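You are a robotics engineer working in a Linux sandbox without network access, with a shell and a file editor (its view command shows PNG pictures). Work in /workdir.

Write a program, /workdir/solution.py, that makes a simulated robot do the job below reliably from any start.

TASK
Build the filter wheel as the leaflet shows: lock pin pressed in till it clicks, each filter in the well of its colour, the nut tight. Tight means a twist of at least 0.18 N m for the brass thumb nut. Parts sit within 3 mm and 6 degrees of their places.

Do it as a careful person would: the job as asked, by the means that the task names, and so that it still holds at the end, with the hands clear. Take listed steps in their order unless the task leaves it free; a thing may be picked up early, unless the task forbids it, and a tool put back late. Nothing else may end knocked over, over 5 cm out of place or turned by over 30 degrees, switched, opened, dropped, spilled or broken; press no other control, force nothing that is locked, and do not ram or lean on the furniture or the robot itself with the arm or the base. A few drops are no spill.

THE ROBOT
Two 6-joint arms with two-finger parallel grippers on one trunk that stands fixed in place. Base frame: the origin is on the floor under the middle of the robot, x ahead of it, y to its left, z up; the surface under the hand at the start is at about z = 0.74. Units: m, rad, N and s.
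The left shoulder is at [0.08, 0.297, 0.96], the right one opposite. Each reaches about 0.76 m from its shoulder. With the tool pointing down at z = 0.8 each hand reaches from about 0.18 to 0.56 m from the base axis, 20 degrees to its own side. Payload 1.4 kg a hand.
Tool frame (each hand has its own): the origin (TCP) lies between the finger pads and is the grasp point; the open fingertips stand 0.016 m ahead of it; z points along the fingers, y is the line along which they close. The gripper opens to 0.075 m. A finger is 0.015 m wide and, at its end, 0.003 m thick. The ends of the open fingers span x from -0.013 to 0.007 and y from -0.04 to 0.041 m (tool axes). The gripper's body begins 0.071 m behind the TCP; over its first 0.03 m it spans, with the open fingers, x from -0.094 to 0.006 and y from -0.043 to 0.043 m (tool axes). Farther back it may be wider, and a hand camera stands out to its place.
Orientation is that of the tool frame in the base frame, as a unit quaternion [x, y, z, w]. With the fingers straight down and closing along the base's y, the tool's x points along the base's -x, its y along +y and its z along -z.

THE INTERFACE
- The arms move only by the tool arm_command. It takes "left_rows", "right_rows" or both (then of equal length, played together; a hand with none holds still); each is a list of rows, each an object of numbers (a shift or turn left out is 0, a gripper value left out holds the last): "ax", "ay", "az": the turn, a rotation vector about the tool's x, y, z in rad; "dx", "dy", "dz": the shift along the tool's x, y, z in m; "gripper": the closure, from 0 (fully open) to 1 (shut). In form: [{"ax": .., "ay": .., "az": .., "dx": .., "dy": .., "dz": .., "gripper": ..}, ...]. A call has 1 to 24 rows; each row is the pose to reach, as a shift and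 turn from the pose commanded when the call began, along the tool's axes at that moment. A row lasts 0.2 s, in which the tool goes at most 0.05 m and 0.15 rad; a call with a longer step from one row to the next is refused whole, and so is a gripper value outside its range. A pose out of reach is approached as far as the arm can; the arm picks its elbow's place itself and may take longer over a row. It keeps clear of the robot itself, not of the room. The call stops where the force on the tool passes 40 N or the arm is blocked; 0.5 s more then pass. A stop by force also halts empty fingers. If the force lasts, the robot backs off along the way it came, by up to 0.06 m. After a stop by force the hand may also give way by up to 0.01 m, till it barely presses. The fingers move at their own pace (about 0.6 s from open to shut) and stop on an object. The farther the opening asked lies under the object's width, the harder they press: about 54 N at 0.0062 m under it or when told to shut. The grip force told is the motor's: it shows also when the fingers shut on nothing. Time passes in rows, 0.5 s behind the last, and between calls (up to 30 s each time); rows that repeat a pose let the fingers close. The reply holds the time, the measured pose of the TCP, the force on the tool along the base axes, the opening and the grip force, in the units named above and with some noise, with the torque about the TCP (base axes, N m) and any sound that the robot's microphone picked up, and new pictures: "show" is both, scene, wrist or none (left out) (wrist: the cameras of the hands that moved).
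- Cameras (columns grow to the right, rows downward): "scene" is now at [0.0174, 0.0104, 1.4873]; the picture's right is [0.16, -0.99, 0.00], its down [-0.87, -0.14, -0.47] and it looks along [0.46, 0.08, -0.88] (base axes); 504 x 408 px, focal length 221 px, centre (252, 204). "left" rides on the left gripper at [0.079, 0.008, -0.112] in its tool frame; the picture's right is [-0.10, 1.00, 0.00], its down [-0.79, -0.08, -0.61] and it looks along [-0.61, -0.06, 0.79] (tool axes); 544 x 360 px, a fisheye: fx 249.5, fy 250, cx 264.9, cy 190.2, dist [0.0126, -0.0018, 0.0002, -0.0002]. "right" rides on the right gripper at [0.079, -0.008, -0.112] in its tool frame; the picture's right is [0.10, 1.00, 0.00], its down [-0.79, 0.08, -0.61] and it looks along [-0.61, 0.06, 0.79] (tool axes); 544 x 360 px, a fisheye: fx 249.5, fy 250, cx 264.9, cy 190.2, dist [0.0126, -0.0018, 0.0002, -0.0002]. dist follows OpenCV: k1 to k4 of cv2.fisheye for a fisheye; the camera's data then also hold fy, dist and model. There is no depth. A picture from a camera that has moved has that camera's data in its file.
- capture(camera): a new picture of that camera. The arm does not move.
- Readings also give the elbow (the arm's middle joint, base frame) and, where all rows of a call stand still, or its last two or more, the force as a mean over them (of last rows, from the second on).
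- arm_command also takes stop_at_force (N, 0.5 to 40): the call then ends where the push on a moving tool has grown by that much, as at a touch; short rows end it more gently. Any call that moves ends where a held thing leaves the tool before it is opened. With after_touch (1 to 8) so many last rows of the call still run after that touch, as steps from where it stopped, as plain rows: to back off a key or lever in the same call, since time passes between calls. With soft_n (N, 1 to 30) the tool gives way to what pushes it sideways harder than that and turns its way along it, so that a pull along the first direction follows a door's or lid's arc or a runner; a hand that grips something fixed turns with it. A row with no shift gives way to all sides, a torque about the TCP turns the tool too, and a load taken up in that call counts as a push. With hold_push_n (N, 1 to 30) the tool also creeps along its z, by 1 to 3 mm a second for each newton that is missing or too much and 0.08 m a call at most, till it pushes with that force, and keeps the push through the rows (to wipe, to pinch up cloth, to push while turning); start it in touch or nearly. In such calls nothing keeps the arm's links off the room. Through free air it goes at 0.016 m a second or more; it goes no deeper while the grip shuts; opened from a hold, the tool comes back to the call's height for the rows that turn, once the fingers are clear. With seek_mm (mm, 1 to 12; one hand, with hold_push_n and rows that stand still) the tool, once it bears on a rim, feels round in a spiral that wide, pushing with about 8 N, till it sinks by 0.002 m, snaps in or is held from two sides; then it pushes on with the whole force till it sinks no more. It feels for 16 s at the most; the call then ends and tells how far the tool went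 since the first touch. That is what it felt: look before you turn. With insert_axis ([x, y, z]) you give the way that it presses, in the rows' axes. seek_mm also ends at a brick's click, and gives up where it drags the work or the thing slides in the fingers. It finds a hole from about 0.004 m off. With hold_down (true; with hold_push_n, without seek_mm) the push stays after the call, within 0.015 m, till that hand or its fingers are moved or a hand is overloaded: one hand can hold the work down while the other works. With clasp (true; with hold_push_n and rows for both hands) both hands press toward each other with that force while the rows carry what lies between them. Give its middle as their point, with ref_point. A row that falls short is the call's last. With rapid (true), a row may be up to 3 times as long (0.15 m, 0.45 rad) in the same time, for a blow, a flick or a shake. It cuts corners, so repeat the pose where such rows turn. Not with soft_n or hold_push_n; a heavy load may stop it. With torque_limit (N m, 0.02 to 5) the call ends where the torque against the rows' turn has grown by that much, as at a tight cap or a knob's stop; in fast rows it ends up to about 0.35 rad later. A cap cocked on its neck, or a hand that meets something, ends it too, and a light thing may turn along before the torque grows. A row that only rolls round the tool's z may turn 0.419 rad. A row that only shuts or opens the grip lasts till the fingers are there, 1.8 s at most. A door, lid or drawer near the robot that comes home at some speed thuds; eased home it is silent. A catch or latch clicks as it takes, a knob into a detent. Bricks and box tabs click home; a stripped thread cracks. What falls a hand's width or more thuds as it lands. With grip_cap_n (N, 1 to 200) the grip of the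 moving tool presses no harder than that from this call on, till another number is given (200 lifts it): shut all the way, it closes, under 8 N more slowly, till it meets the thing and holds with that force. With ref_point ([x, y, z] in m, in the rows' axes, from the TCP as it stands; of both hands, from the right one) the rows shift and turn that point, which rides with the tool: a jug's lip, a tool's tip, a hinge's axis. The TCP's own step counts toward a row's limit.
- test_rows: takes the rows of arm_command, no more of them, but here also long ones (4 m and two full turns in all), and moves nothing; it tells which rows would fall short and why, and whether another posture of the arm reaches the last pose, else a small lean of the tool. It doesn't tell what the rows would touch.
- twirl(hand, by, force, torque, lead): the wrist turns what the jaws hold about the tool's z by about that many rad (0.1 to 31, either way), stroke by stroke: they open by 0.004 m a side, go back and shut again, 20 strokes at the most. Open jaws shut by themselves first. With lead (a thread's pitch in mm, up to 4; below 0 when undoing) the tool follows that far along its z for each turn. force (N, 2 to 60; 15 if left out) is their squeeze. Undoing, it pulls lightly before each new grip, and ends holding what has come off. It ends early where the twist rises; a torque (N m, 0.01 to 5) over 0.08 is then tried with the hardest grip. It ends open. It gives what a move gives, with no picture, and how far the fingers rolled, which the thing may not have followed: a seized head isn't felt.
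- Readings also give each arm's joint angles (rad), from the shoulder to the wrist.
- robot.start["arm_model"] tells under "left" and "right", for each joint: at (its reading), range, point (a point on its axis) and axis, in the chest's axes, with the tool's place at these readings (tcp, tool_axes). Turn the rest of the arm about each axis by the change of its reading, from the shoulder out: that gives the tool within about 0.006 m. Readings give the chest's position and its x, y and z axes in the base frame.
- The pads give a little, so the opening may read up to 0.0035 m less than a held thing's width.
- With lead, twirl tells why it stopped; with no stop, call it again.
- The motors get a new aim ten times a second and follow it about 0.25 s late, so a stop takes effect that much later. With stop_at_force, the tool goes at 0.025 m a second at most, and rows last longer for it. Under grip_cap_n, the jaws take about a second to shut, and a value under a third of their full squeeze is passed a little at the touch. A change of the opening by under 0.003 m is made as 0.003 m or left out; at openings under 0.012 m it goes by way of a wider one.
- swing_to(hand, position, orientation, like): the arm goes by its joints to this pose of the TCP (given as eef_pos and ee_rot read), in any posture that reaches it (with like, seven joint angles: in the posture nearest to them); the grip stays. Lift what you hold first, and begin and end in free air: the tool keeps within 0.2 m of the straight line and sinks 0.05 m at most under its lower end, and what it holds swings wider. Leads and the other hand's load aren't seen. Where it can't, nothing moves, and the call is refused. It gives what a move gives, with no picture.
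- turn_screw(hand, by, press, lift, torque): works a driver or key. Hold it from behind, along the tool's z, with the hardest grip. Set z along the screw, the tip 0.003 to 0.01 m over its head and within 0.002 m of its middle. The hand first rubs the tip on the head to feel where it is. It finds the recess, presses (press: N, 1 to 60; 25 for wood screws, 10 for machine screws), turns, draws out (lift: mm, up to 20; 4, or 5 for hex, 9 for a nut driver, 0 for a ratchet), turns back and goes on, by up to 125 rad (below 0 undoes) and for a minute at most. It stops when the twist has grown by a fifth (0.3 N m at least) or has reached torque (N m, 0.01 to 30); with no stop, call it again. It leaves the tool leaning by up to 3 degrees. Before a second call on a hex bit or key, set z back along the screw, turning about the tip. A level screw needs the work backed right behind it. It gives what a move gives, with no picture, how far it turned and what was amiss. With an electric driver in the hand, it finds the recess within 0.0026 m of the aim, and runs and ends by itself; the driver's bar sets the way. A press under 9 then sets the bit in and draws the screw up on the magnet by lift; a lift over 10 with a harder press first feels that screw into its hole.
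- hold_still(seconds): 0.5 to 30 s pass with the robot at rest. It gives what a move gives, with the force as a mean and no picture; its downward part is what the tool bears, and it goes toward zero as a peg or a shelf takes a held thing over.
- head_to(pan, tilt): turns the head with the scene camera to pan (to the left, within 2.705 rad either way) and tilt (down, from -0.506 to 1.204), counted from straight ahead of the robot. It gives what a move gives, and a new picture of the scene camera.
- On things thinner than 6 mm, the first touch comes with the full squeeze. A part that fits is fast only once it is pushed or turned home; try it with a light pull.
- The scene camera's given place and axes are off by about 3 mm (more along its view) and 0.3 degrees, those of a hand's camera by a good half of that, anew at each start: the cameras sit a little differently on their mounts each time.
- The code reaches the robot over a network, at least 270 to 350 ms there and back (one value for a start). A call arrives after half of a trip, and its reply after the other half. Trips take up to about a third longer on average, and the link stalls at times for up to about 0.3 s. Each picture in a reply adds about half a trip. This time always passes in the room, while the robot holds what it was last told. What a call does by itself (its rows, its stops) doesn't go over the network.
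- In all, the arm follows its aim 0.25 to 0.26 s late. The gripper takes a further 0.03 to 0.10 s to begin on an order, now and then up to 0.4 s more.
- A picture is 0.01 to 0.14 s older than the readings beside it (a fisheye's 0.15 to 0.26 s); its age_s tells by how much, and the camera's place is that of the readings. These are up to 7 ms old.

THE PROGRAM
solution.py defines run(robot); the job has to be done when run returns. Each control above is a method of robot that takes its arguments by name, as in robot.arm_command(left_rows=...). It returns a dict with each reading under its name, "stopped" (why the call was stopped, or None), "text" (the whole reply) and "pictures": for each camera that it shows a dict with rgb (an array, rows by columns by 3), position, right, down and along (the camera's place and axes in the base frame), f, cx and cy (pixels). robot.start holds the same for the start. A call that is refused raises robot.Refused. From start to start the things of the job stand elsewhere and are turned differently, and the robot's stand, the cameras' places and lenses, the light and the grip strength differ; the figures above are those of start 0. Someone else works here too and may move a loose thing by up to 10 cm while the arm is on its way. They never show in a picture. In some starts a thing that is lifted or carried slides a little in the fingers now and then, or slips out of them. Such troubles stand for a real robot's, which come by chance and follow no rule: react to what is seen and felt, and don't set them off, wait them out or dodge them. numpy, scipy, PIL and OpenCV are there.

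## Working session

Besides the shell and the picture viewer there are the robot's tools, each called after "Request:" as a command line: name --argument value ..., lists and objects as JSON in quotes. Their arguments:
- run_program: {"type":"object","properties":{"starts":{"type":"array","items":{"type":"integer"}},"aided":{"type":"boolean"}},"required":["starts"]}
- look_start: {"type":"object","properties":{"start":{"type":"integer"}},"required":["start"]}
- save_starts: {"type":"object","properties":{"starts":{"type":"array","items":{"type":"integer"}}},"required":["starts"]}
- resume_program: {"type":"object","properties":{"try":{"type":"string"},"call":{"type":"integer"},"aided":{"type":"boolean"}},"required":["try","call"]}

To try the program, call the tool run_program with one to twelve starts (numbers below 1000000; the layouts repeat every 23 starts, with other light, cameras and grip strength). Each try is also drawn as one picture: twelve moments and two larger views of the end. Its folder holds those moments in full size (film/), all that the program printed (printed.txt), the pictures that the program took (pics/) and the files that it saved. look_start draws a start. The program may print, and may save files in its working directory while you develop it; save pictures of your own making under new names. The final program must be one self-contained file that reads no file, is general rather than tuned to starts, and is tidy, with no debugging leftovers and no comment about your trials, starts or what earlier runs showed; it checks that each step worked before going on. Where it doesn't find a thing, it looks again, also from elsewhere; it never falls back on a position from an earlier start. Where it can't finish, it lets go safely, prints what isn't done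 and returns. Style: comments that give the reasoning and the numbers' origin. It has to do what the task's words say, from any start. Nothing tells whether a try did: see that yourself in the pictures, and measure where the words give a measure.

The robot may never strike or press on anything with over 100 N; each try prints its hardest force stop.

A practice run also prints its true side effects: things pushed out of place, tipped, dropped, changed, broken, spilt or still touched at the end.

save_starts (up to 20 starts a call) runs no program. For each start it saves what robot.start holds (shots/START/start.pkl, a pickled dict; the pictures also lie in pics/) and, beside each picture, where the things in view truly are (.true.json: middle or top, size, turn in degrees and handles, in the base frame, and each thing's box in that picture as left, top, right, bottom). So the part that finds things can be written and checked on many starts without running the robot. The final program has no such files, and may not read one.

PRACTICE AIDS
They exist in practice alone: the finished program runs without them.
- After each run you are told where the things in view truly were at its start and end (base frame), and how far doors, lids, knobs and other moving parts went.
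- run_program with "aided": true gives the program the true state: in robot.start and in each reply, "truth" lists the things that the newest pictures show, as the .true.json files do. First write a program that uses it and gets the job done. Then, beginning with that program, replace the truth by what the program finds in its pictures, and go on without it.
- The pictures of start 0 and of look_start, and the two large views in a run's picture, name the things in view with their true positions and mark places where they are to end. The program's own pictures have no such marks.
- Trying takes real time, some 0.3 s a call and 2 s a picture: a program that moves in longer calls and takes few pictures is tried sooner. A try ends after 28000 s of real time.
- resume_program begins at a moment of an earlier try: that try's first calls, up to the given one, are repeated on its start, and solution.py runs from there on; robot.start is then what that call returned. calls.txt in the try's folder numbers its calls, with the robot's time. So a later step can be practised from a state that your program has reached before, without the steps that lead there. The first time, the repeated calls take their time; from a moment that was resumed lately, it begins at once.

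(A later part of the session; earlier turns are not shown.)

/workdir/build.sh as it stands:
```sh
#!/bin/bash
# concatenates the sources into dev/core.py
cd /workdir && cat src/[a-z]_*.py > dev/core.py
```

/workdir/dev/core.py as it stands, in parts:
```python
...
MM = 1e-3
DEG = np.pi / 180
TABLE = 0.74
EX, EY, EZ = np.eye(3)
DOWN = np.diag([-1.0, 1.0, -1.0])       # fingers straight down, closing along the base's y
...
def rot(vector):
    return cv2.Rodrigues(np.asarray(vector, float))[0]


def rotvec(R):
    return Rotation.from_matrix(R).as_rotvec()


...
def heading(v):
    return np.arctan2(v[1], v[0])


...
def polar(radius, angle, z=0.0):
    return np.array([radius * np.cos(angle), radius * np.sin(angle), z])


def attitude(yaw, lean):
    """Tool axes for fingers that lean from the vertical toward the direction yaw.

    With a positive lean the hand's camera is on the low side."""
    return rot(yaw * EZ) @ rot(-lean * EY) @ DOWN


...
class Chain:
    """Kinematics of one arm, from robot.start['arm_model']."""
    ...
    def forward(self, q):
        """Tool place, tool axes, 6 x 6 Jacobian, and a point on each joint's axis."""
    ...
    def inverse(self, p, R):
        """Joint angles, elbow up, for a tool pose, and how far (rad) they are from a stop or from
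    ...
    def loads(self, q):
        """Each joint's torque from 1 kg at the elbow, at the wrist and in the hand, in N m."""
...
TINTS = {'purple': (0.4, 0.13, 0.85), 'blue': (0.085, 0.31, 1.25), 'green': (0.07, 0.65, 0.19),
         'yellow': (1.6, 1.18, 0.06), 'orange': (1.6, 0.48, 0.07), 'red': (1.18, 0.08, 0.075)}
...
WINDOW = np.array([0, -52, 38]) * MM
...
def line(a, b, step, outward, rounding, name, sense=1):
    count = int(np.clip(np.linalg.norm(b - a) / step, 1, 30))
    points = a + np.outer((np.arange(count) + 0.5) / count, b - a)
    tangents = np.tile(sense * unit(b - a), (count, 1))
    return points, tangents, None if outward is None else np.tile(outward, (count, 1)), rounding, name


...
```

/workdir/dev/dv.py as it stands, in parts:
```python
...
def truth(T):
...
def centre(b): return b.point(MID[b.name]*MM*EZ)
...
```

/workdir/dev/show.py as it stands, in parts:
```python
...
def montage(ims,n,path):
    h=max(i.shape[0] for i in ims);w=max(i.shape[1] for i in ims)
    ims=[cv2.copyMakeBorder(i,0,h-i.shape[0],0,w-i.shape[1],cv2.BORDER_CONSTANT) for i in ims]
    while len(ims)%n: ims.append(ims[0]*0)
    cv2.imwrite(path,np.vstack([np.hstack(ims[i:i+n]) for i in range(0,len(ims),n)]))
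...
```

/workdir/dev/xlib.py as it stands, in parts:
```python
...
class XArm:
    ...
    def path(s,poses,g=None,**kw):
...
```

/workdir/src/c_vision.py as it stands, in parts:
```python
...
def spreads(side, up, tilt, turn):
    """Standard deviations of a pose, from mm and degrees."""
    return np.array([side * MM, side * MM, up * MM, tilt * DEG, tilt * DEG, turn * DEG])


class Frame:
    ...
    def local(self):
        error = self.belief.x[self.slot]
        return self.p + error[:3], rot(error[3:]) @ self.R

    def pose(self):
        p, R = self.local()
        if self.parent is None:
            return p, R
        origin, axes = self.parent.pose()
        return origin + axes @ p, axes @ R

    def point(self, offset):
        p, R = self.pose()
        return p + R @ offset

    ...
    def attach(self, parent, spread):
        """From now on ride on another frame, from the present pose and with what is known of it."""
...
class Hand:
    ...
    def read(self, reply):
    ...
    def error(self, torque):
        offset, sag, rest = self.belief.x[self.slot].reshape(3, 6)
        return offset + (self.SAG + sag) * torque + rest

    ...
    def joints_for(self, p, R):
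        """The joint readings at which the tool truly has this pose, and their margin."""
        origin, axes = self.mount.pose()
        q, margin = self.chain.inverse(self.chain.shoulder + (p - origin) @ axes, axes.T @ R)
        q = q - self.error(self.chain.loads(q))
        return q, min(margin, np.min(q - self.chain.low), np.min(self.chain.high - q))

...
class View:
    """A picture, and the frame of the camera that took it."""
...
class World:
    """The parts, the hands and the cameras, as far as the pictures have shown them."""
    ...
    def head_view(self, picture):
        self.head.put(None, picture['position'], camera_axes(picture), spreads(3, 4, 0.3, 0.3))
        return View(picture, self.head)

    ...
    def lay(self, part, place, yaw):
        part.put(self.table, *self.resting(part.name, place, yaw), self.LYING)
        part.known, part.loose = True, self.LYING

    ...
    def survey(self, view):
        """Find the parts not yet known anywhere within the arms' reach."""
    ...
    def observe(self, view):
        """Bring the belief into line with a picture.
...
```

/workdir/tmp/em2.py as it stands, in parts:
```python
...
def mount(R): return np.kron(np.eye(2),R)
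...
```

```bash
cd /workdir && cat dev/dv.py dev/show.py tmp/t1.py tmp/t2.py solution.py
```

```text
import sys,pickle,time; sys.path.insert(0,'/workdir/dev')
from core import *
from show import montage
np.set_printoptions(linewidth=200,suppress=True,precision=2)
NAMES={'filter viewer lamp':'lamp','filter turret':'turret','brass collar':'collar','opal diffuser':'diffuser','lock pin':'pin','pin holder':'holder','keeper ring':'keeper','thick washer':'washer','brass thumb nut':'nut',**{c+' filter cell':c for c in TINTS}}
def truth(T):
    o={}
    for t in T:
        if t['name'] in NAMES:
            n=NAMES[t['name']]; c=np.array(t['centre'],float)
            if n=='turret': c=c-polar(.01,t['yaw']*DEG)
            if n=='lamp': c=c-polar(.002,t['yaw']*DEG)
            o[n]=dict(c=c,yaw=t['yaw'],tilt=t['tilt'],z=t['foot_top_z'])
    return o
MID=dict(lamp=52,turret=17,collar=7,diffuser=6,pin=17,holder=10,keeper=7,washer=5,nut=7.5,**{c:8 for c in TINTS})
def centre(b): return b.point(MID[b.name]*MM*EZ)
def overlay(W,view,rgb,s=2,label=None):
    im=cv2.resize(np.ascontiguousarray(rgb[...,::-1]),None,fx=s,fy=s,interpolation=cv2.INTER_CUBIC)
    for b,(o,miss,trust) in getattr(W,'last',{}).items():
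        p,R=b.pose()
        for u,m,t in zip(view.project(p+o[0]@R.T),miss,trust):
            c=(255,0,0) if t<.3 else (0,255,0) if abs(m)<.6 else (0,0,255)
            x,y=np.round((u+.5)*s-.5).astype(int); cv2.circle(im,(int(x),int(y)),1 if s>2 else 0,c,-1)
    if label: cv2.putText(im,str(label),(4,20),0,0.6,(0,0,255),2)
    return im
import pickle,cv2,numpy as np,sys
def montage(ims,n,path):
    h=max(i.shape[0] for i in ims);w=max(i.shape[1] for i in ims)
    ims=[cv2.copyMakeBorder(i,0,h-i.shape[0],0,w-i.shape[1],cv2.BORDER_CONSTANT) for i in ims]
    while len(ims)%n: ims.append(ims[0]*0)
    cv2.imwrite(path,np.vstack([np.hstack(ims[i:i+n]) for i in range(0,len(ims),n)]))
def crop(rgb,box,s,label=None):
    im=cv2.resize(np.ascontiguousarray(rgb[box[1]:box[3],box[0]:box[2],::-1]),None,fx=s,fy=s,interpolation=cv2.INTER_CUBIC)
    if label is not None: cv2.putText(im,str(label),(4,20),0,0.6,(0,0,255),2)
    return im
import sys; sys.path.insert(0,'dev')
from dv import *
ims=[]
for s in map(int,sys.argv[1:]):
    D=pickle.load(open(f'runs/008_start{s}/log.pkl','rb')); W=World(D['start']); h=D['heads'][0]; T=truth(h['truth'])
    t=time.time(); v=W.head_view(h['pic']); a=W.survey(v); print('start',s,'t %.1f'%(time.time()-t))
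    out=[]
    for n,b in W.parts.items():
        if n not in T: out.append(f"{n}:{b.known and b.p[:2]} {heading(b.R[:,0])/DEG:.0f} {[round(float(x[0]),2) for x in W.offers.get(n,[])]}"); continue
        o=[(round(float(x[0]),2),int(np.linalg.norm(x[1][:2]-T[n]['c'][:2])*1e3)) for x in W.offers[n]]
        right=max([x[0] for x in o if x[1]<14],default=0); wrong=max([x[0] for x in o if x[1]>=14],default=0)
        e=np.linalg.norm(centre(b)-T[n]['c'])*1e3
        if e>8 or right<.7 or right-wrong<.05: out.append(f"{n}:{e:.0f}mm {right} {wrong}")
    print('   ',*out,sep=' | ')
    ims.append(overlay(W,v,h['pic']['rgb'],3)[400:900,100:1300])
montage(ims,1,'tmp/a.png')
import sys; sys.path.insert(0,'dev')
from dv import *
import collections
ims=[]; REC=[]; COL=collections.defaultdict(list); AG=collections.defaultdict(list); INN=[];ERR=[]
verbose='-v' in sys.argv
for s in [int(a) for a in sys.argv[1:] if a[0]!='-']:
    D=pickle.load(open(f'runs/008_start{s}/log.pkl','rb')); W=World(D['start']); h=D['heads'][0]; T=truth(h['truth']); TT=dict(T)
    W.find_table_edge(W.head_view(h['pic']))
    for n,b in W.parts.items():
        if n not in T: continue
        c=T[n]['c'].copy(); yaw=T[n]['yaw']*DEG
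        if n=='pin':
            pass
        W.lay(b,c,yaw)
    v=W.head_view(h['pic']); W.observe(v)
    for i,l in enumerate(D['log']):
        H=W.hands[l['hand']]; H.read({**l['read'],'pictures':{l['hand']:l['pic']}}); v=View(l['pic'],H.camera); T=truth(l['read']['truth']); TT.update(T)
        p0,R0=H.pose(); t=time.time(); a=W.observe(v); t=time.time()-t; p1,R1=H.pose()
        e={n:(centre(W.parts[n])-T[n]['c'])*1e3 for n in a if n in T}
        good=[n for n in e if a[n]>.5]
        inn=np.r_[(p1-p0)*1e3,rotvec(R1@R0.T)/DEG]
        if l['tag']!='survey': INN.append(inn)
        if verbose: print(s,i,l['hand'][0],l['tag'][:8],'%.1fs'%t,inn,'err',np.sqrt(np.mean([e[n]**2 for n in good],0)) if good else None,{n:round(float(x),2) for n,x in a.items() if x<.6})
        for n,x in a.items():
            if n in e and np.linalg.norm(e[n])<8: AG[n].append(x)
        ims.append(overlay(W,v,l['pic']['rgb'],2,f'{s} {i}'))
        if l['tag'] in NAMES and NAMES[l['tag']] in e: ERR.append(e[NAMES[l['tag']]])
    print(s,'final',*np.array([(centre(b)-TT[n]['c'])*1e3 for n,b in W.parts.items() if n in TT]).round(0).T[:2].astype(int))
print('innov rms',np.sqrt(np.mean(np.square(INN),0)))
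print('target err',np.sqrt(np.mean(np.square(ERR),0)))
for k in range(0,min(len(ims),24),4): montage(ims[k:k+4],2,f'tmp/o{k//4}.png')
import sys; sys.path.insert(0,'/workdir/dev')
from dv import *
def run(robot):
    f=open('log.txt','w'); side='left'; c=Chain(robot.start,side)
    p=c.shoulder*[1,1,0]+polar(.42,.1,.87); R=attitude(.1,10*DEG); q0=c.inverse(p,R)[0]
    r=robot.swing_to(hand=side,position=p.tolist(),orientation=Rotation.from_matrix(R).as_quat().tolist()); aim=[q0]
    def show(tag,r):
        q=np.array(r[side+'_joint angles'])[Chain.JOINTS]
        print(tag,'t %.1f'%r['t'],'b',((aim[0]-q)*1e3).round(0).astype(int),'q',((q-q0)*1e3).round(0).astype(int),'dp',(np.array(r[side+'_eef_pos'])-c.forward(aim[0])[0])*1e3,r[side+'_ft_force'],file=f)
    def send(qs):
        p,R=c.forward(aim[0])[:2]; rows=[]
        for q in qs:
            a,B=c.forward(q)[:2]; rows.append(dict(zip(('dx','dy','dz','ax','ay','az'),map(float,np.r_[(a-p)@R,rotvec(R.T@B)]))))
        aim[0]=qs[-1]; return robot.arm_command(left_rows=rows)
    show('swing',r)
    s=np.array([1,1,-1,1,1,1.])
    for sg,n in((1,2),(-1,8)):
        send([q0-sg*s*.05*k/3 for k in(1,2,3)]); show('arrive%d'%sg,send([q0-sg*s*.05*(1-k/n) for k in range(1,n+1)]))
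        for t in(.5,1,3,8): show('  wait',robot.hold_still(seconds=t))
    send([q0-s*.05*k/3 for k in(1,2,3)]); show('arrive',send([q0-s*.05*(1-k/4) for k in range(1,5)]))
    for k in range(6): show('  on',send([aim[0]+s*.002]))
    for k in range(9): show('  back',send([aim[0]-s*.004]))
    for amp,n,per in((1.5,12,1),(2,20,2),(1.5,20,1)):
      for sg in(1,-1):
        send([q0-sg*s*.05*k/3 for k in(1,2,3)]); send([q0-sg*s*.05*(1-k/4) for k in range(1,5)])
        d=np.array([4,12,12,8,5,5])*1e-3*s
        show('dither %s %s %s'%(amp,n,per),send([q0+d*amp*(-1)**(k//per)*(1-(k//per)*per/n) for k in range(n)]+[q0]))
      show('  wait',robot.hold_still(seconds=4))
```

View /workdir/start0/pics/000_scene.png

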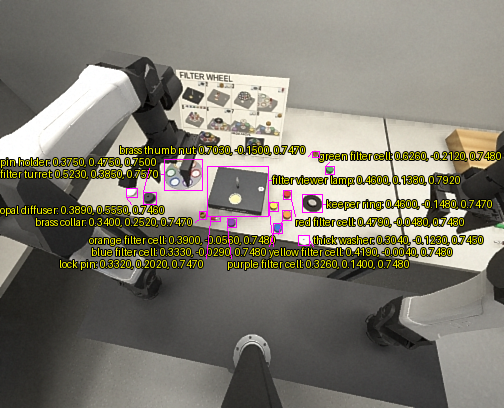

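```bash
cd /workdir && ./build.sh && export OMP_NUM_THREADS=1 && python tmp/t1.py 1 2 3 4 5 6 7 8; ls shots/0 shots/0/pics; ls runs; ls pics | head
```

```text
start 1 t 5.4
    | floor:[0.25 0.  ] 0 [] | leaflet:False 0 [] | diffuser:2mm 0.8 0.79 | yellow:2mm 0.9 0.87 | orange:2mm 0.94 0.89 | nut:1mm 0.87 0.88
start 2 t 5.2
    | floor:[0.3 0. ] 0 [] | leaflet:False 0 [0.44] | turret:4mm 0.62 0.39 | collar:3mm 0.87 0.83 | diffuser:2mm 0.72 0.77 | yellow:1mm 0.85 0.83
start 3 t 4.8
    | floor:[0.34 0.  ] 0 [] | leaflet:[0.74 0.13] 3 [0.46] | collar:2mm 0.94 0.94 | diffuser:4mm 0.85 0.89 | yellow:2mm 0.92 0.88 | nut:3mm 0.93 0.89
start 4 t 4.7
    | floor:[0.35 0.  ] 0 [] | leaflet:False 0 [] | turret:6mm 0.6 0.35 | collar:7mm 0.79 0.77 | diffuser:6mm 0.6 0.64 | pin:7mm 0 0.76 | yellow:2mm 0.78 0.74 | orange:4mm 0.81 0.78
start 5 t 4.8
    | floor:[0.3 0. ] 0 [] | leaflet:False 0 [0.45] | turret:2mm 0.69 0.43 | collar:3mm 0.89 0.86 | diffuser:3mm 0.85 0.82 | orange:5mm 0.73 0.85 | washer:3mm 0.83 0.78
start 6 t 5.1
    | floor:[0.2 0. ] 0 [] | leaflet:False 0 [0.36, 0.27] | turret:3mm 0.68 0.3 | collar:3mm 0.7 0.8 | yellow:2mm 0.76 0.78 | orange:1mm 0.85 0.81 | washer:1mm 0.61 0.67
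start 7 t 5.0
    | floor:[0.3 0. ] 0 [] | leaflet:False 0 [] | lamp:3mm 0.54 0.36 | diffuser:3mm 0.64 0.63 | pin:886mm 0 0.57 | orange:4mm 0.86 0.83 | washer:2mm 0.64 0.56
start 8 t 5.0
    | floor:[0.3 0. ] 0 [] | leaflet:False 0 [0.31] | turret:4mm 0.68 0.43 | collar:4mm 0.77 0.77 | diffuser:4mm 0.52 0.67 | pin:920mm 0 0.56 | blue:4mm 0.62 0.67 | yellow:3mm 0.76 0.73 | orange:5mm 0.82 0.81
shots/0:
pics
start.pkl

shots/0/pics:
000_left.json
000_left.png
000_left.true.json
000_right.json
000_right.png
000_right.true.json
000_scene.json
000_scene.png
000_scene.true.json
003_start0
004_start0
005_start0
006_start0
007_start0
008_start1
008_start2
008_start3
008_start4
008_start5
008_start6
008_start7
008_start8
009_start0
009_start1
```

```bash
cd /workdir && cat > tmp/r1.py <<'EOF'
import sys; sys.path.insert(0,'dev')
from dv import *
S=pickle.load(open('shots/0/start.pkl','rb')); c=Chain(S,'left')
print(c.low,c.high,c.shoulder)
def reach(yaw,lean,z):
    R=attitude(yaw,lean); ok=[r for r in np.arange(.1,.8,.002) if c.inverse(c.shoulder*[1,1,0]+[r,0,z]-R[:,2]*.012,R)[1]>0.03]
    return '%3d-%3d'%(ok[0]*1e3,ok[-1]*1e3) if ok else '   -   '
for z in(.752,.85):
  print('z',z,'yaw',*['%7d'%y for y in range(0,181,20)])
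  for lean in(-50,-40,-30,-20,-10,0,10,20,30,40,45,50,55,60,70):
    print('lean %4d  '%lean,*[reach(y*DEG,lean*DEG,z) for y in range(0,181,20)])
t=time.time()
for i in range(1000): c.inverse(np.array([.4,.2,.8]),DOWN)
print((time.time()-t))
print({k:v for k,v in S.items() if k not in('pictures','arm_model')}['text'])
EOF
OMP_NUM_THREADS=1 python tmp/r1.py
```

```text
[-2.58 -1.54  0.03 -1.54  0.03 -2.06] [3.02 2.06 3.05 1.54 3.11 2.06] [0.06 0.3  0.92]
z 0.752 yaw       0      20      40      60      80     100     120     140     160     180
lean  -50   100-242 100-250 100-280 100-334 100-424 100-520 100-616 100-292 100-150    -   
lean  -40   100-292 100-302 100-330 100-384 100-456 100-532 100-608 100-282 100-102    -   
lean  -30   100-346 100-354 100-380 100-424 100-478 100-538 100-598 182-258    -       -   
lean  -20   100-398 100-404 100-424 100-458 100-496 100-540 100-586 178-218    -       -   
lean  -10   100-444 100-450 100-462 100-484 100-510 100-540 120-570 158-162    -       -   
lean    0   100-488 100-490 100-496 100-508 100-522 100-538 116-552    -       -       -   
lean   10   100-532 100-532 100-532 100-532 100-532 100-530 100-156    -       -       -   
lean   20   148-576 144-574 134-566 118-554 100-538 100-522    -       -       -       -   
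lean   30   196-620 188-614 164-598 124-574 100-542 208-508    -       -       -       -   
lean   40   240-662 228-654 188-630 100-592 150-542 408-490    -       -       -       -   
lean   45   260-680 248-672 198-644 120-600 184-540    -       -       -       -       -   
lean   50   278-698 264-688 206-658 140-608 224-538    -       -       -       -       -   
lean   55   290-714 276-704 210-672 164-616 268-536    -       -       -       -       -   
lean   60   332-728 292-716 144-684 186-622 318-530    -       -       -       -       -   
lean   70   432-748 400-736 176-702 236-638 450-512    -       -       -       -       -   
z 0.85 yaw       0      20      40      60      80     100     120     140     160     180
lean  -50   100-184 100-192 100-220 100-278 100-386 100-522 100-618 100-292 100-130    -   
lean  -40   100-234 100-244 100-274 100-334 100-428 100-526 100-604 100-282 100-122    -   
lean  -30   100-292 100-302 100-332 100-384 100-456 100-528 100-590 100-258 100-160    -   
lean  -20   100-354 100-362 100-386 100-424 100-476 100-528 100-572 100-218 100-130    -   
lean  -10   100-414 100-418 100-434 100-460 100-490 100-524 100-554 100-162    -       -   
lean    0   100-468 100-470 100-478 100-490 100-502 100-518 100-532    -       -       -   
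lean   10   100-512 100-512 100-512 100-512 100-512 100-508 100-156    -       -       -   
lean   20   100-558 100-556 100-548 100-534 100-518 100-494    -       -       -       -   
lean   30   100-604 100-598 100-582 100-556 100-524 208-476    -       -       -       -   
lean   40   120-650 100-642 100-616 100-576 150-526 408-444    -       -       -       -   
lean   45   144-670 100-662 100-634 120-586 184-526    -       -       -       -       -   
lean   50   220-690 104-680 112-650 140-596 224-526    -       -       -       -       -   
lean   55   262-710 118-698 128-666 164-606 268-524    -       -       -       -       -   
lean   60   292-726 130-716 144-680 186-616 318-518    -       -       -       -       -   
lean   70   334-754 314-742 176-706 236-638 450-480    -       -       -       -       -   
0.1089484691619873
t: 0.0
left_eef_pos: [0.296, 0.2603, 1.0331]
left_ee_rot: [0.001, 1.0, -0.004, 0.0]
left_ft_force: [0.1, 0.8, 0.4]
left_ft_torque: [-0.04, 0.01, -0.04]
left_opening: 0.0751
left_finger_force: 0.1
left_joint angles: [0.138, 0.058, 0.0, 1.555, 1.527, 1.564, 0.136]
left_elbow: [0.0949, 0.2949, 1.2239]
right_eef_pos: [0.2933, -0.4143, 1.0012]
right_ee_rot: [0.0, 1.0, -0.003, 0.001]
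right_ft_force: [-0.8, -0.7, 0.0]
right_ft_torque: [-0.01, 0.01, -0.03]
right_opening: 0.0751
right_finger_force: 0.1
right_joint angles: [-0.387, 0.103, 0.0, 1.632, 1.401, 1.576, -0.387]
right_elbow: [0.1039, -0.318, 1.223]
chest position: [-0.0, -0.0001, 0.96]
chest axes: [[1.0, -0.0004, 0.0], [0.0004, 1.0, 0.0], [0.0, 0.0, 1.0]]
head pan, tilt: [0.162, 1.082]
```

```bash
cd /workdir && cat > src/d_arm.py <<'EOF'


# ---------------------------------------------------------------- moving an arm

def hull(opening):
    """Spheres (x, y, z, radius) that trace the outside of a hand, in the tool's axes."""
    half, spheres = opening / 2 / MM, []
    for z in (16.8, 13.8, 8, 1, -6, -14, -23, -33, -45, -57):
        thick = max(5.7 - 0.176 * z, 3.1 - 0.412 * z)
        back = 6 if z > 14 else 0.895 * z - 19.3
        for x in np.linspace(back, 6.6, 2 + int((6.6 - back) / 9)):
            spheres += [(x, s * y, z, 0) for s in (-1, 1) for y in (half, half + thick)]
    # The body as the task gives it; behind it the camera on its bracket, and the wrist.
    spheres += itertools.product(np.linspace(-82, -6, 5), np.linspace(-33, 33, 4), (-83, -103), [14])
    spheres += [(x, y, z, r) for x, z, r in ((82, -114, 24), (50, -125, 22), (20, -125, 22)) for y in (-8, 8)]
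    spheres += [(-44, 0, z, 55) for z in (-150, -190, -230)]
    return np.array(spheres) * MM


class Arm:
    """Drives one hand. The poses that it is given are true ones, as the belief has them."""

    CRUISE = TABLE + 0.15       # a held turret hangs 2 cm lower, and the spindle is 104 mm tall

    def __init__(self, robot, world, side):
        self.robot, self.world, self.side = robot, world, side
        self.hand = world.hands[side]
        self.chain = self.hand.chain
        self.aim = self.hand.q.copy()       # the commanded pose, as joint angles
        self.seen = {}

    def take(self, reply):
        self.hand.read(reply)
        self.reply = reply
        picture = (reply.get('pictures') or {}).get(self.side)
        if picture:
            self.view = View(picture, self.hand.camera)
            self.seen = self.world.observe(self.view)
        return reply

    def send(self, path, opening=None, look=False, **options):
        """Play a list of joint vectors, one a row."""
        # A fisheye picture is up to 0.26 s old and the arm 0.26 s late: two rows let it settle.
        path = list(path) + [path[-1]] * 2 * look
        for first in range(0, len(path), 24):
            p, R = self.chain.forward(self.aim)[:2]
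            rows = []
            for q in path[first:first + 24]:
                place, axes = self.chain.forward(q)[:2]
                step = np.r_[(place - p) @ R, rotvec(R.T @ axes)]
                rows.append(dict(zip(('dx', 'dy', 'dz', 'ax', 'ay', 'az'), step.tolist())))
            if opening is not None:
                rows[0]['gripper'] = float(np.clip(1 - opening / 0.075, 0, 1))
            show = {'show': 'wrist'} if look and first + 24 >= len(path) else {}
            reply = self.take(self.robot.arm_command(**{self.side + '_rows': rows}, **show, **options))
            self.aim = q
            if reply['stopped']:
                self.aim = self.hand.q.copy()
                break
        return reply

    def joints(self, p, R):
        return np.clip(self.hand.joints_for(p, R)[0], self.chain.low + 0.01, self.chain.high - 0.01)

    def paced(self, corners, stride):
        """Rows from the aim through these joint vectors, none longer than stride."""
        corners = np.array([self.aim, *corners])
        poses = [self.chain.forward(q)[:2] for q in corners]
        # A row may turn three times as many rad as it may go metres.
        costs = [max(np.linalg.norm(b[0] - a[0]), np.linalg.norm(rotvec(a[1].T @ b[1])) / 3) + 1e-9
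                 for a, b in zip(poses, poses[1:])]
        way = np.r_[0, np.cumsum(costs)]
        marks = np.linspace(0, way[-1], 2 + int(way[-1] / stride))[1:]
        return list(np.array([np.interp(marks, way, column) for column in corners.T]).T)

    def straight(self, start, end):
        (p, R), turn = start, rotvec(end[1] @ start[1].T)
        count = 1 + int(max(np.linalg.norm(end[0] - p) / 0.02, np.linalg.norm(turn) / 0.08))
        return [self.joints(p + (end[0] - p) * k, rot(turn * k) @ R) for k in np.linspace(0, 1, count + 1)[1:]]

    def move(self, p, R, stride=0.02, **options):
        """Go along a straight line."""
        return self.send(self.paced(self.straight(self.hand.pose(), (p, R)), stride), **options)

    def travel(self, p, R, **options):
        """Rise, go round the shoulder at a height that clears everything, and come down."""
        ends = [self.hand.pose(), (p, R)]
        tops = [(np.r_[place[:2], max(place[2], self.CRUISE)], axes) for place, axes in ends]
        corners = self.straight(ends[0], tops[0])
        first, last = corners[-1], self.joints(*tops[1])
        for k in np.linspace(0, 1, 2 + int(np.abs(last - first).max() / 0.1))[1:]:
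            place, axes = self.hand.pose_at(first + k * (last - first))
            place[2] = tops[0][0][2] + k * (tops[1][0][2] - tops[0][0][2])
            corners.append(self.joints(place, axes))
        return self.send(self.paced(corners + self.straight(tops[1], ends[1]), 0.035), **options)

    def park(self):
        """Swing out to the arm's own side, out of the head camera's view of the table."""
        away = 50 * DEG * np.sign(self.chain.shoulder[1])
        p, R = self.chain.shoulder * [1, 1, 0] + polar(0.27, away, 1.0), attitude(away, 0)
        self.travel(p, R)
EOF
python - <<'EOF'
import re
s=open('/workdir/src/c_vision.py').read()
s=s.replace("""    def pose(self):
        p, R = self.chain.forward(self.q + self.error(self.torque))[:2]
        origin, axes = self.mount.pose()
        return origin + axes @ (p - self.chain.shoulder), axes @ R
""","""    def pose_at(self, q, torque=None):
        p, R = self.chain.forward(q + self.error(self.chain.loads(q) if torque is None else torque))[:2]
        origin, axes = self.mount.pose()
        return origin + axes @ (p - self.chain.shoulder), axes @ R

    def pose(self):
        return self.pose_at(self.q, self.torque)
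""")
open('/workdir/src/c_vision.py','w').write(s)
EOF
cat > src/e_plan.py <<'EOF'


# ---------------------------------------------------------------- choosing a grip

# Width in the jaws, and how far above the part's underside the fingers end (mm): high enough
# to stay clear of the rims and flanges around the part when it is in its place.
GRIPS = dict(collar=(24, 3.5), diffuser=(35.4, 4.5), turret=(30, 14), keeper=(39, 4.5),
             washer=(35.7, 2.5), nut=(28, 4), **{name: (32, 6.5) for name in TINTS})
PINCH = np.array([0, 0, 12]) * MM       # this point of the pads goes on the part's axis
PLAY = 5 * MM                           # between each open finger and the part


def grip_pose(name, origin, yaw, lean):
    """The tool's pose for holding an upright part that has its origin there."""
    R = attitude(yaw, lean)
    low = np.min((np.array([[6.6, 0, 16.8], [-6.9, 0, 13.8]]) * MM - PINCH) @ R[2])
    return origin + (GRIPS[name][1] * MM - low) * EZ - R @ PINCH, R


def clearance(world, p, R, opening, *apart):
    """Least distance of a hand with this pose from the table and from what is on it."""
    spheres = hull(opening)
    points = p + spheres[:, :3] @ R.T
    room = np.minimum(world.room(points, *apart), points[:, 2] - world.table.pose()[0][2] + 2 * MM)
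    return np.min(room - spheres[:, 3])


def best_yaw(arm, part, origin, lean, play):
    """(merit, yaw) of the best way for an arm to stand at a part with this lean, or None."""
    radial, options = heading(origin - arm.chain.shoulder), []
    for yaw in np.arange(-110, 111, 10) * DEG:
        p, R = grip_pose(part.name, origin, radial + yaw, lean)
        margin = arm.hand.joints_for(p, R)[1]
        if margin > 0.05:
            room = clearance(arm.world, p, R, GRIPS[part.name][0] * MM + 2 * play, part)
            if room > 1 * MM:
                options.append((min(margin, 0.5) + min(room, 8 * MM) * 100 - 0.1 * abs(yaw), radial + yaw))
    return max(options, default=None)


def plan(arms, part, goal):
    """The arm, the lean and the yaws at both ends for carrying a part in one go, or None."""
    options = []
    for arm, lean in itertools.product(arms, np.array([0, 10, 20, 30, 40, 45, 50]) * DEG):
        here = best_yaw(arm, part, part.pose()[0], lean, PLAY)
        there = here and best_yaw(arm, part, goal, lean, 3 * MM)
        if there:
            options.append((here[0] + there[0] - lean, arm, lean, here[1], there[1]))
    return max(options, key=lambda option: option[0])[1:] if options else None
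EOF
./build.sh
cat >> dev/dv.py <<'EOF'
class Log:
    """Wraps the robot: logs every call, keeps the truth and the pictures."""
    def __init__(s,robot):
        s.r=robot; s.f=open('log.txt','w'); s.start=robot.start; s.Refused=robot.Refused; s.T=truth(robot.start.get('truth') or []); s.n=0; s.rec=[]
    def say(s,*a): print(*a,file=s.f,flush=True)
    def __getattr__(s,name):
        fn=getattr(s.r,name)
        def call(**kw):
            r=fn(**kw); s.n+=1
            if isinstance(r,dict):
                s.now=truth(r.get('truth') or []); s.T.update(s.now)
                txt=' | '.join(l for l in r['text'].split('\n') if l.strip() and not l.startswith(('left_','right_','chest','head pan','t:','truth','pictures')))
                o={k:(len(v) if k.endswith('rows') else v) for k,v in kw.items()}
                side='left' if 'left_rows' in kw or kw.get('hand')=='left' else 'right'
                s.say('  #%d'%s.n,name,o,'t',r.get('t'),'F',r.get(side+'_ft_force'),'open',r.get(side+'_opening'),r.get(side+'_finger_force'),'STOP %s'%r['stopped'] if r.get('stopped') else '',txt[:600])
            return r
        return call
def lay_truth(W,T):
    for n,b in W.parts.items():
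        if n in T: W.lay(b,T[n]['c'],T[n]['yaw']*DEG)
EOF
cat > solution.py <<'EOF'
import sys; sys.path.insert(0,'/workdir/dev')
from dv import *
def run(robot):
    robot=Log(robot); say=robot.say
    W=World(robot.start); arms=[Arm(robot,W,s) for s in('left','right')]
    for a in arms: a.park()
    v=W.head_view(robot.head_to(pan=.15,tilt=1.0)['pictures']['scene']); W.survey(v)
    P=W.parts; lamp=P['lamp']
    def err(n): return ((centre(P[n])-robot.T[n]['c'])*1e3).round(1)
    say({n:err(n) for n in P if n in robot.T})
    def rel(n):
        T=robot.T; return (rot(-T['lamp']['yaw']*DEG*EZ)@(T[n]['c']-T['lamp']['c']*[1,1,0]-TABLE*EZ)*1e3).round(1),T[n]['tilt'],T[n]['z']
    for name,seat,rim in(('collar',np.array([0,0,.038]),.048),('diffuser',WINDOW,.003)):
        part=P[name]; w=GRIPS[name][0]*MM
        arm,lean,y0,y1=plan(arms,part,lamp.point(seat)); say(name,arm.side,lean/DEG,y0/DEG,y1/DEG)
        def at(up):
            p,R=grip_pose(name,part.pose()[0],y0,lean); return p+up*EZ,R
        arm.travel(*at(.06),opening=w+2*PLAY,look=True); say('seen',arm.seen,err(name))
        arm.move(*at(.02),look=True); say(err(name),(arm.hand.pose()[0]-at(.02)[0])*1e3)
        arm.move(*at(0),stride=.01,look=True); say(err(name),(arm.hand.pose()[0]-at(0)[0])*1e3)
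        arm.send([arm.aim]*4,opening=0,look=True); say('closed',err(name),(arm.hand.pose()[0]-at(0)[0])*1e3)
        part.attach(arm.hand,spreads(.5,.5,.5,.5)); part.loose=spreads(2,2,3,3)
        arm.move(*at(.03),look=True); say('lifted',arm.seen.get(name),err(name),robot.T[name],part.pose()[1][:,2]/DEG)
        def to(up):
            p,R=part.local(); R1=attitude(y1,lean); axis=R1@R[:,2]
            R1=rot(np.cross(axis,EZ))@R1
            return lamp.point(seat)+up*EZ-R1@p,R1
        def off(): return ((part.pose()[0]-lamp.point(seat))@lamp.pose()[1]*1e3).round(1)
        arm.travel(*to(.075 if name=='collar' else .02),look=True); say('hover',off(),rel(name))
        arm.move(*to(rim+.004),stride=.01,look=True); say('low',off(),rel(name))
        down=(-EZ@arm.hand.pose()[1]).tolist()
        r=arm.send([arm.aim]*2,look=True,seek_mm=4,hold_push_n=10,insert_axis=down); say(r['text']); say('seek',off(),rel(name))
        arm.aim=arm.hand.q.copy()
        arm.send([arm.aim]*3,opening=w+.008,look=True); say('opened',off(),rel(name))
        part.attach(lamp,spreads(.5,.5,.5,.5))
        p,R=arm.hand.pose(); arm.move(p+.06*EZ,R,look=True); say('left',off(),rel(name))
        arm.park()
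EOF
```

```text
(no output)
```

Request:
run_program --starts '[0]' --aided true

```text
start 0: the program ran to its end; ended at 110 s after 25 calls; force stops 1, the hardest at 40 N; side effects: none; picture: runs/010_start0/film.png
truly, at the start (base frame, m): filter viewer lamp middle [0.46, 0.138, 0.792], turned -90.0 degrees; opal diffuser middle [0.389, 0.555, 0.746], turned -51.0 degrees; brass collar middle [0.34, 0.252, 0.747], turned -180.0 degrees; filter turret middle [0.523, 0.385, 0.757], turned 8.0 degrees; red filter cell middle [0.479, -0.048, 0.748], turned 124.0 degrees; orange filter cell middle [0.39, -0.056, 0.748], turned -25.0 degrees; yellow filter cell middle [0.419, -0.004, 0.748], turned 89.0 degrees; green filter cell middle [0.626, -0.212, 0.748], turned -44.0 degrees; blue filter cell middle [0.333, -0.029, 0.748], turned 163.0 degrees; purple filter cell middle [0.326, 0.14, 0.748], turned 173.0 degrees; keeper ring middle [0.46, -0.148, 0.747], turned 44.0 degrees; thick washer middle [0.304, -0.123, 0.745], turned -109.0 degrees; brass thumb nut middle [0.703, -0.15, 0.747], turned 90.0 degrees; lock pin middle [0.332, 0.202, 0.747], turned -86.0 degrees; pin holder middle [0.375, 0.475, 0.75], turned -90.0 degrees
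truly, at the end (base frame, m): filter viewer lamp middle [0.46, 0.138, 0.792], turned -90.0 degrees; opal diffuser middle [0.416, 0.109, 0.787], turned 146.0 degrees; brass collar middle [0.46, 0.14, 0.785], turned -172.0 degrees; filter turret middle [0.523, 0.385, 0.757], turned 8.0 degrees; red filter cell middle [0.479, -0.048, 0.748], turned 124.0 degrees; orange filter cell middle [0.39, -0.056, 0.748], turned -25.0 degrees; yellow filter cell middle [0.419, -0.004, 0.748], turned 89.0 degrees; green filter cell middle [0.626, -0.212, 0.748], turned -44.0 degrees; blue filter cell middle [0.333, -0.029, 0.748], turned 163.0 degrees; purple filter cell middle [0.326, 0.14, 0.748], turned 173.0 degrees; keeper ring middle [0.46, -0.148, 0.747], turned 44.0 degrees; thick washer middle [0.304, -0.123, 0.745], turned -109.0 degrees; brass thumb nut middle [0.703, -0.15, 0.747], turned 90.0 degrees; pin holder middle [0.375, 0.475, 0.75], turned -90.0 degrees
```

```bash
cd /workdir && cat runs/010_start0/log.txt; cat runs/010_start0/calls.txt | head -40; ls runs/010_start0/pics
```

```text
  #1 arm_command {'left_rows': 9} t 2.5 F [-1.4, -0.9, -1.5] open 0.0751 0.0  left joints allow a turn about the tool's z of: [2.094, -2.094]
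  #2 arm_command {'right_rows': 9} t 5.2 F [0.4, -0.6, 0.2] open 0.0751 0.0  right joints allow a turn about the tool's z of: [2.094, -2.094]
  #3 head_to {'pan': 0.15, 'tilt': 1.0} t 6.6 F [-0.3, 0.5, -0.9] open 0.0751 0.1  
{'lamp': array([-6.5, -2.9, -0.4]), 'turret': array([-6.6, -2.8, -0.4]), 'collar': array([-7.1, -0.7, -0.4]), 'diffuser': array([-4.8, -2.9, -0.4]), 'pin': array([-9.3, -1.2, -0.4]), 'holder': array([-5.4, -2.5, -0.4]), 'purple': array([-6.5, -1.2, -0.4]), 'blue': array([-6.9, -1.9, -0.4]), 'green': array([-6.6, -3. , -0.4]), 'yellow': array([-6.9, -2.2, -0.4]), 'orange': array([-6.6, -2.5, -0.4]), 'red': array([-5.5, -2.7, -0.4]), 'keeper': array([-7.5, -2.5, -0.4]), 'washer': array([280. , 538.2,  -0.4]), 'nut': array([-10.6,  -3. ,   0.1])}
collar left 0.0 -30.104295691867797 -22.478960393054713
  #4 arm_command {'left_rows': 18, 'show': 'wrist'} t 16.7 F [-1.2, 0.0, 0.3] open 0.0345 0.0  left joints allow a turn about the tool's z of: [1.745, -2.443]
seen {'turret': np.float32(0.71887314), 'collar': np.float32(0.74071145), 'pin': np.float32(0.7666928), 'purple': np.float32(0.942404), 'blue': np.float32(0.94696426), 'orange': np.float32(0.9462538), 'washer': np.float32(0.84659225)} [-6.3 -1.1 -0.4]
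  #5 arm_command {'left_rows': 5, 'show': 'wrist'} t 19.0 F [-0.3, 0.3, 0.9] open 0.0345 0.0  left joints allow a turn about the tool's z of: [1.745, -2.443]
[-6.1 -1.2 -0.9] [-2.43  0.79  0.38]
  #6 arm_command {'left_rows': 4, 'show': 'wrist'} t 21.2 F [0.6, -0.8, 0.5] open 0.0345 0.1  left joints allow a turn about the tool's z of: [1.745, -2.443]
[-6.1 -1.  -0.7] [0.74 0.08 2.37]
  #7 arm_command {'left_rows': 6, 'show': 'wrist'} t 23.8 F [0.6, 0.3, 1.7] open 0.0229 53.9  left joints allow a turn about the tool's z of: [1.745, -2.443]
closed [-6.  -1.9 -0.7] [0.83 0.06 2.1 ]
  #8 arm_command {'left_rows': 4, 'show': 'wrist'} t 25.9 F [0.6, -0.3, -0.7] open 0.0229 53.9  left joints allow a turn about the tool's z of: [1.745, -2.443]
lifted 0.28306767 [-6.1 -1.4 -0.5] {'c': array([0.34, 0.25, 0.77]), 'yaw': -180.0, 'tilt': 0, 'z': [0.764, 0.778]} [ 0.32 -0.07 57.29]
  #9 arm_command {'left_rows': 11, 'show': 'wrist'} t 29.4 F [-3.1, 0.6, 0.2] open 0.0229 54.4  left joints allow a turn about the tool's z of: [2.094, -2.094]
hover [-1.6 -0.4 76.1] (array([ -2.,   0., 121.]), 0, [0.854, 0.868])
  #10 arm_command {'left_rows': 5, 'show': 'wrist'} t 31.7 F [-0.8, 0.3, -0.5] open 0.0229 54.0  left joints allow a turn about the tool's z of: [2.094, -2.094]
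low [-1.3 -0.  54.1] (array([-1.,  0., 99.]), 0, [0.832, 0.846])
  #11 arm_command {'left_rows': 4, 'show': 'wrist', 'seek_mm': 4, 'hold_push_n': 10, 'insert_axis': [0.005893965684731099, 0.0020800992584489655, 0.9999804669870217]} t 53.2 F [-0.9, 0.7, 7.6] open 0.0229 53.5  left joints allow a turn about the tool's z of: [2.094, -2.094] | the left tool went since the first touch: [0.0004, -0.0001, 0.0]
t: 53.2
left_eef_pos: [0.4613, 0.1403, 0.7986]
left_ee_rot: [0.189, 0.982, 0.005, 0.003]
left_ft_force: [-0.9, 0.7, 7.6]
left_mean force: [-0.45, -0.15, 7.08]
left_ft_torque: [0.05, -0.04, 0.04]
left_opening: 0.0229
left_finger_force: 53.5
left_joint angles: [0.382, 0.946, 0.0, 1.169, 1.023, 1.581, 0.002]
left_elbow: [0.2771, 0.2131, 1.114]
right_eef_pos: [0.235, -0.5082, 1.0022]
right_ee_rot: [0.42, 0.907, -0.005, 0.006]
right_ft_force: [-0.1, 0.3, 0.4]
right_mean force: [-0.2, 0.44, -0.24]
right_ft_torque: [-0.02, -0.01, -0.02]
right_opening: 0.0751
right_finger_force: 0.0
right_joint angles: [-0.871, 0.155, 0.0, 1.567, 1.403, 1.574, -0.003]
right_elbow: [0.099, -0.3472, 1.2207]
left joints allow a turn about the tool's z of: [2.094, -2.094]
the left tool went since the first touch: [0.0004, -0.0001, 0.0]
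chest position: [-0.0001, -0.0001, 0.96]
chest axes: [[1.0, 0.0, 0.0001], [0.0, 1.0, 0.0], [-0.0001, 0.0, 1.0]]
head pan, tilt: [0.152, 0.998]
seek [ 0.6 -0.1  0.1] (array([ 0.,  0., 45.]), 1, [0.778, 0.792])
  #12 arm_command {'left_rows': 5, 'show': 'wrist'} t 55.5 F [-1.2, -1.0, 6.6] open 0.0316 0.1  left joints allow a turn about the tool's z of: [2.094, -2.094]
opened [-0.7  0.8 -4.8] (array([ 0.,  0., 45.]), 0, [0.778, 0.792])
  #13 arm_command {'left_rows': 5, 'show': 'wrist'} t 57.7 F [0.3, 0.1, -0.9] open 0.0319 0.1  left joints allow a turn about the tool's z of: [2.094, -2.094]
left [-0.7  0.8 -4.9] (array([ 0.,  0., 45.]), 0, [0.778, 0.792])
  #14 arm_command {'left_rows': 16} t 62.2 F [0.7, 0.5, 0.0] open 0.0319 0.0  left joints allow a turn about the tool's z of: [2.269, -2.094]
diffuser left 0.0 37.8652091339778 -15.416395966215639
  #15 arm_command {'left_rows': 10, 'show': 'wrist'} t 65.6 F [0.1, 1.3, 0.4] open 0.0458 0.1  left joints allow a turn about the tool's z of: [2.094, -2.094]
seen {'turret': np.float32(0.67912793), 'diffuser': np.float32(0.69906574), 'holder': np.float32(0.89184153), 'washer': np.float32(0.6811525)} [-4.1 -1.9 -0.9]
  #16 arm_command {'left_rows': 5, 'show': 'wrist'} t 67.8 F [-0.3, 0.6, 1.4] open 0.0458 0.0  left joints allow a turn about the tool's z of: [2.094, -2.094]
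[-4.2 -1.8 -0.9] [  0.18   6.46 -11.16]
  #17 arm_command {'left_rows': 5, 'show': 'wrist'} t 70.0 F [-0.1, 0.2, 3.5] open 0.0458 0.3  left joints allow a turn about the tool's z of: [2.094, -2.094]
[-16.3   9.2 -12.9] [ 5.2   4.41 -3.22]
  #18 arm_command {'left_rows': 6, 'show': 'wrist'} t 73.0 F [-1.2, -1.4, 4.1] open 0.011 54.0  left joints allow a turn about the tool's z of: [2.094, -2.094]
closed [ -9.3  -3.8 -12.9] [ 6.52  3.65 -3.45]
  #19 arm_command {'left_rows': 4, 'show': 'wrist'} t 75.0 F [0.6, 0.0, -1.3] open 0.011 54.2  left joints allow a turn about the tool's z of: [2.094, -2.094]
lifted 0.08756559 [-10.3  -4.  -12. ] {'c': array([0.39, 0.56, 0.77]), 'yaw': -146.0, 'tilt': 91, 'z': [0.748, 0.79]} [ 2.    0.37 57.26]
  #20 arm_command {'left_rows': 20, 'show': 'wrist'} t 80.0 F [-1.6, 0.6, 0.2] open 0.011 53.8 STOP stopped in row 19 (left hand): the force on the tool passed its limit at 40 N (the readings are from after the stop); the commanded pose is now the measured one left joints allow a turn about the tool's z of: [2.269, -1.92] | stops so far: 1, the hardest at 40 N | stopped in row 19 (left hand): the force on the tool passed its limit at 40 N (the readings are from after the stop); the commanded pose is now the measured one
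hover [-7.  -0.9 24. ] (array([ -4., -48.,  79.]), 91, [0.799, 0.839])
  #21 arm_command {'left_rows': 4, 'show': 'wrist'} t 82.1 F [0.0, 0.4, 7.7] open 0.011 54.5  left joints allow a turn about the tool's z of: [2.269, -1.92] | stops so far: 1, the hardest at 40 N
low [-5.6 -1.8 21.6] (array([ -3., -49.,  77.]), 91, [0.797, 0.836])
  #22 arm_command {'left_rows': 4, 'show': 'wrist', 'seek_mm': 4, 'hold_push_n': 10, 'insert_axis': [-0.0004057492352491447, -0.017951454284895953, 0.9998387773319333]} t 99.6 F [-10.9, -1.2, 8.6] open 0.011 53.9  left joints allow a turn about the tool's z of: [2.269, -1.92] | the left tool went since the first touch: [-0.0043, -0.0001, 0.0067] | stops so far: 1, the hardest at 40 N
t: 99.6
left_eef_pos: [0.4119, 0.1436, 0.8227]
left_ee_rot: [0.136, 0.988, 0.011, -0.077]
left_ft_force: [-10.9, -1.2, 8.6]
left_mean force: [-5.33, 1.43, 9.15]
left_ft_torque: [0.05, -0.67, -0.09]
left_opening: 0.011
left_finger_force: 53.9
left_joint angles: [0.398, 0.883, 0.0, 1.227, 1.187, 1.553, 0.12]
left_elbow: [0.2669, 0.2129, 1.1279]
right_eef_pos: [0.2352, -0.5083, 1.0024]
right_ee_rot: [0.42, 0.907, -0.005, 0.006]
right_ft_force: [0.1, 0.2, 0.0]
right_mean force: [-0.03, 0.02, -0.1]
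right_ft_torque: [-0.01, -0.01, -0.01]
right_opening: 0.0751
right_finger_force: 0.1
right_joint angles: [-0.871, 0.155, 0.0, 1.566, 1.403, 1.574, -0.003]
right_elbow: [0.099, -0.3472, 1.2207]
left joints allow a turn about the tool's z of: [2.269, -1.92]
the left tool went since the first touch: [-0.0043, -0.0001, 0.0067]
chest position: [-0.0003, -0.0002, 0.96]
chest axes: [[1.0, 0.0, 0.0004], [0.0, 1.0, 0.0001], [-0.0004, -0.0001, 1.0]]
head pan, tilt: [0.152, 0.998]
stops so far: 1, the hardest at 40 N
seek [ -6.5 -11.9  25.9] (array([ -2., -53.,  84.]), 88, [0.802, 0.846])
  #23 arm_command {'left_rows': 5, 'show': 'wrist'} t 102.1 F [-1.6, 0.5, 1.5] open 0.0429 0.1  left joints allow a turn about the tool's z of: [2.269, -1.92] | stops so far: 1, the hardest at 40 N
opened [-9.8 44.4  7.4] (array([ 31., -44.,  47.]), 172, [0.777, 0.796])
  #24 arm_command {'left_rows': 8, 'show': 'wrist'} t 105.0 F [-0.7, 0.4, -0.2] open 0.0429 0.0  left joints allow a turn about the tool's z of: [2.094, -1.92] | stops so far: 1, the hardest at 40 N
left [-9.7 44.4  7.5] (array([ 31., -44.,  47.]), 172, [0.777, 0.796])
  #25 arm_command {'left_rows': 17} t 109.7 F [0.6, 0.6, 1.2] open 0.0429 0.0  left joints allow a turn about the tool's z of: [2.094, -2.094] | stops so far: 1, the hardest at 40 N
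1 2.5 s arm_command
2 5.2 s arm_command
3 6.6 s head_to
4 16.7 s arm_command
5 19.0 s arm_command
6 21.2 s arm_command
7 23.8 s arm_command
8 25.9 s arm_command
9 29.4 s arm_command
10 31.7 s arm_command
11 53.2 s arm_command
12 55.5 s arm_command
13 57.7 s arm_command
14 62.2 s arm_command
15 65.6 s arm_command
16 67.8 s arm_command
17 70.0 s arm_command
18 73.0 s arm_command
19 75.0 s arm_command
20 80.0 s arm_command
21 82.1 s arm_command
22 99.6 s arm_command
23 102.1 s arm_command
24 105.0 s arm_command
25 109.7 s arm_command
000_left.json
000_left.png
000_right.json
000_right.png
000_scene.json
000_scene.png
004_scene.json
004_scene.png
005_left.json
005_left.png
007_left.json
007_left.png
008_left.json
008_left.png
009_left.json
009_left.png
011_left.json
011_left.png
012_left.json
012_left.png
014_left.json
014_left.png
015_left.json
015_left.png
017_left.json
017_left.png
018_left.json
018_left.png
021_left.json
021_left.png
022_left.json
022_left.png
024_left.json
024_left.png
025_left.json
025_left.png
027_left.json
027_left.png
028_left.json
028_left.png
030_left.json
030_left.png
031_left.json
031_left.png
033_left.json
033_left.png
034_left.json
034_left.png
```

```bash
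cd /workdir && cat > dev/mont.py <<'EOF'
import sys,cv2,glob; sys.path.insert(0,'/workdir/dev')
from show import montage
# usage: mont.py run n1 n2 ... [-c x0,y0,x1,y1] [-s scale] [-n cols]
a=sys.argv[1:]; o={'-c':None,'-s':'1','-n':'3'}
for k in list(o):
    if k in a: i=a.index(k); o[k]=a[i+1]; del a[i:i+2]
run=glob.glob('/workdir/runs/%s*'%a[0])[0]; ims=[]
for n in a[1:]:
    for f in sorted(glob.glob(run+'/pics/%03d_*.png'%int(n))):
        im=cv2.imread(f)
        if o['-c']: x0,y0,x1,y1=map(int,o['-c'].split(',')); im=im[y0:y1,x0:x1]
        s=float(o['-s']); im=cv2.resize(im,None,fx=s,fy=s,interpolation=cv2.INTER_CUBIC if s>=1 else cv2.INTER_AREA)
        cv2.putText(im,f.split('/')[-1][:-4],(4,16),0,0.5,(0,0,255),1); ims.append(im)
montage(ims,int(o['-n']),'/workdir/tmp/a.png')
EOF
python dev/mont.py 010 4 5 9 11 12 14 15 21 22
```

```text
(no output)
```

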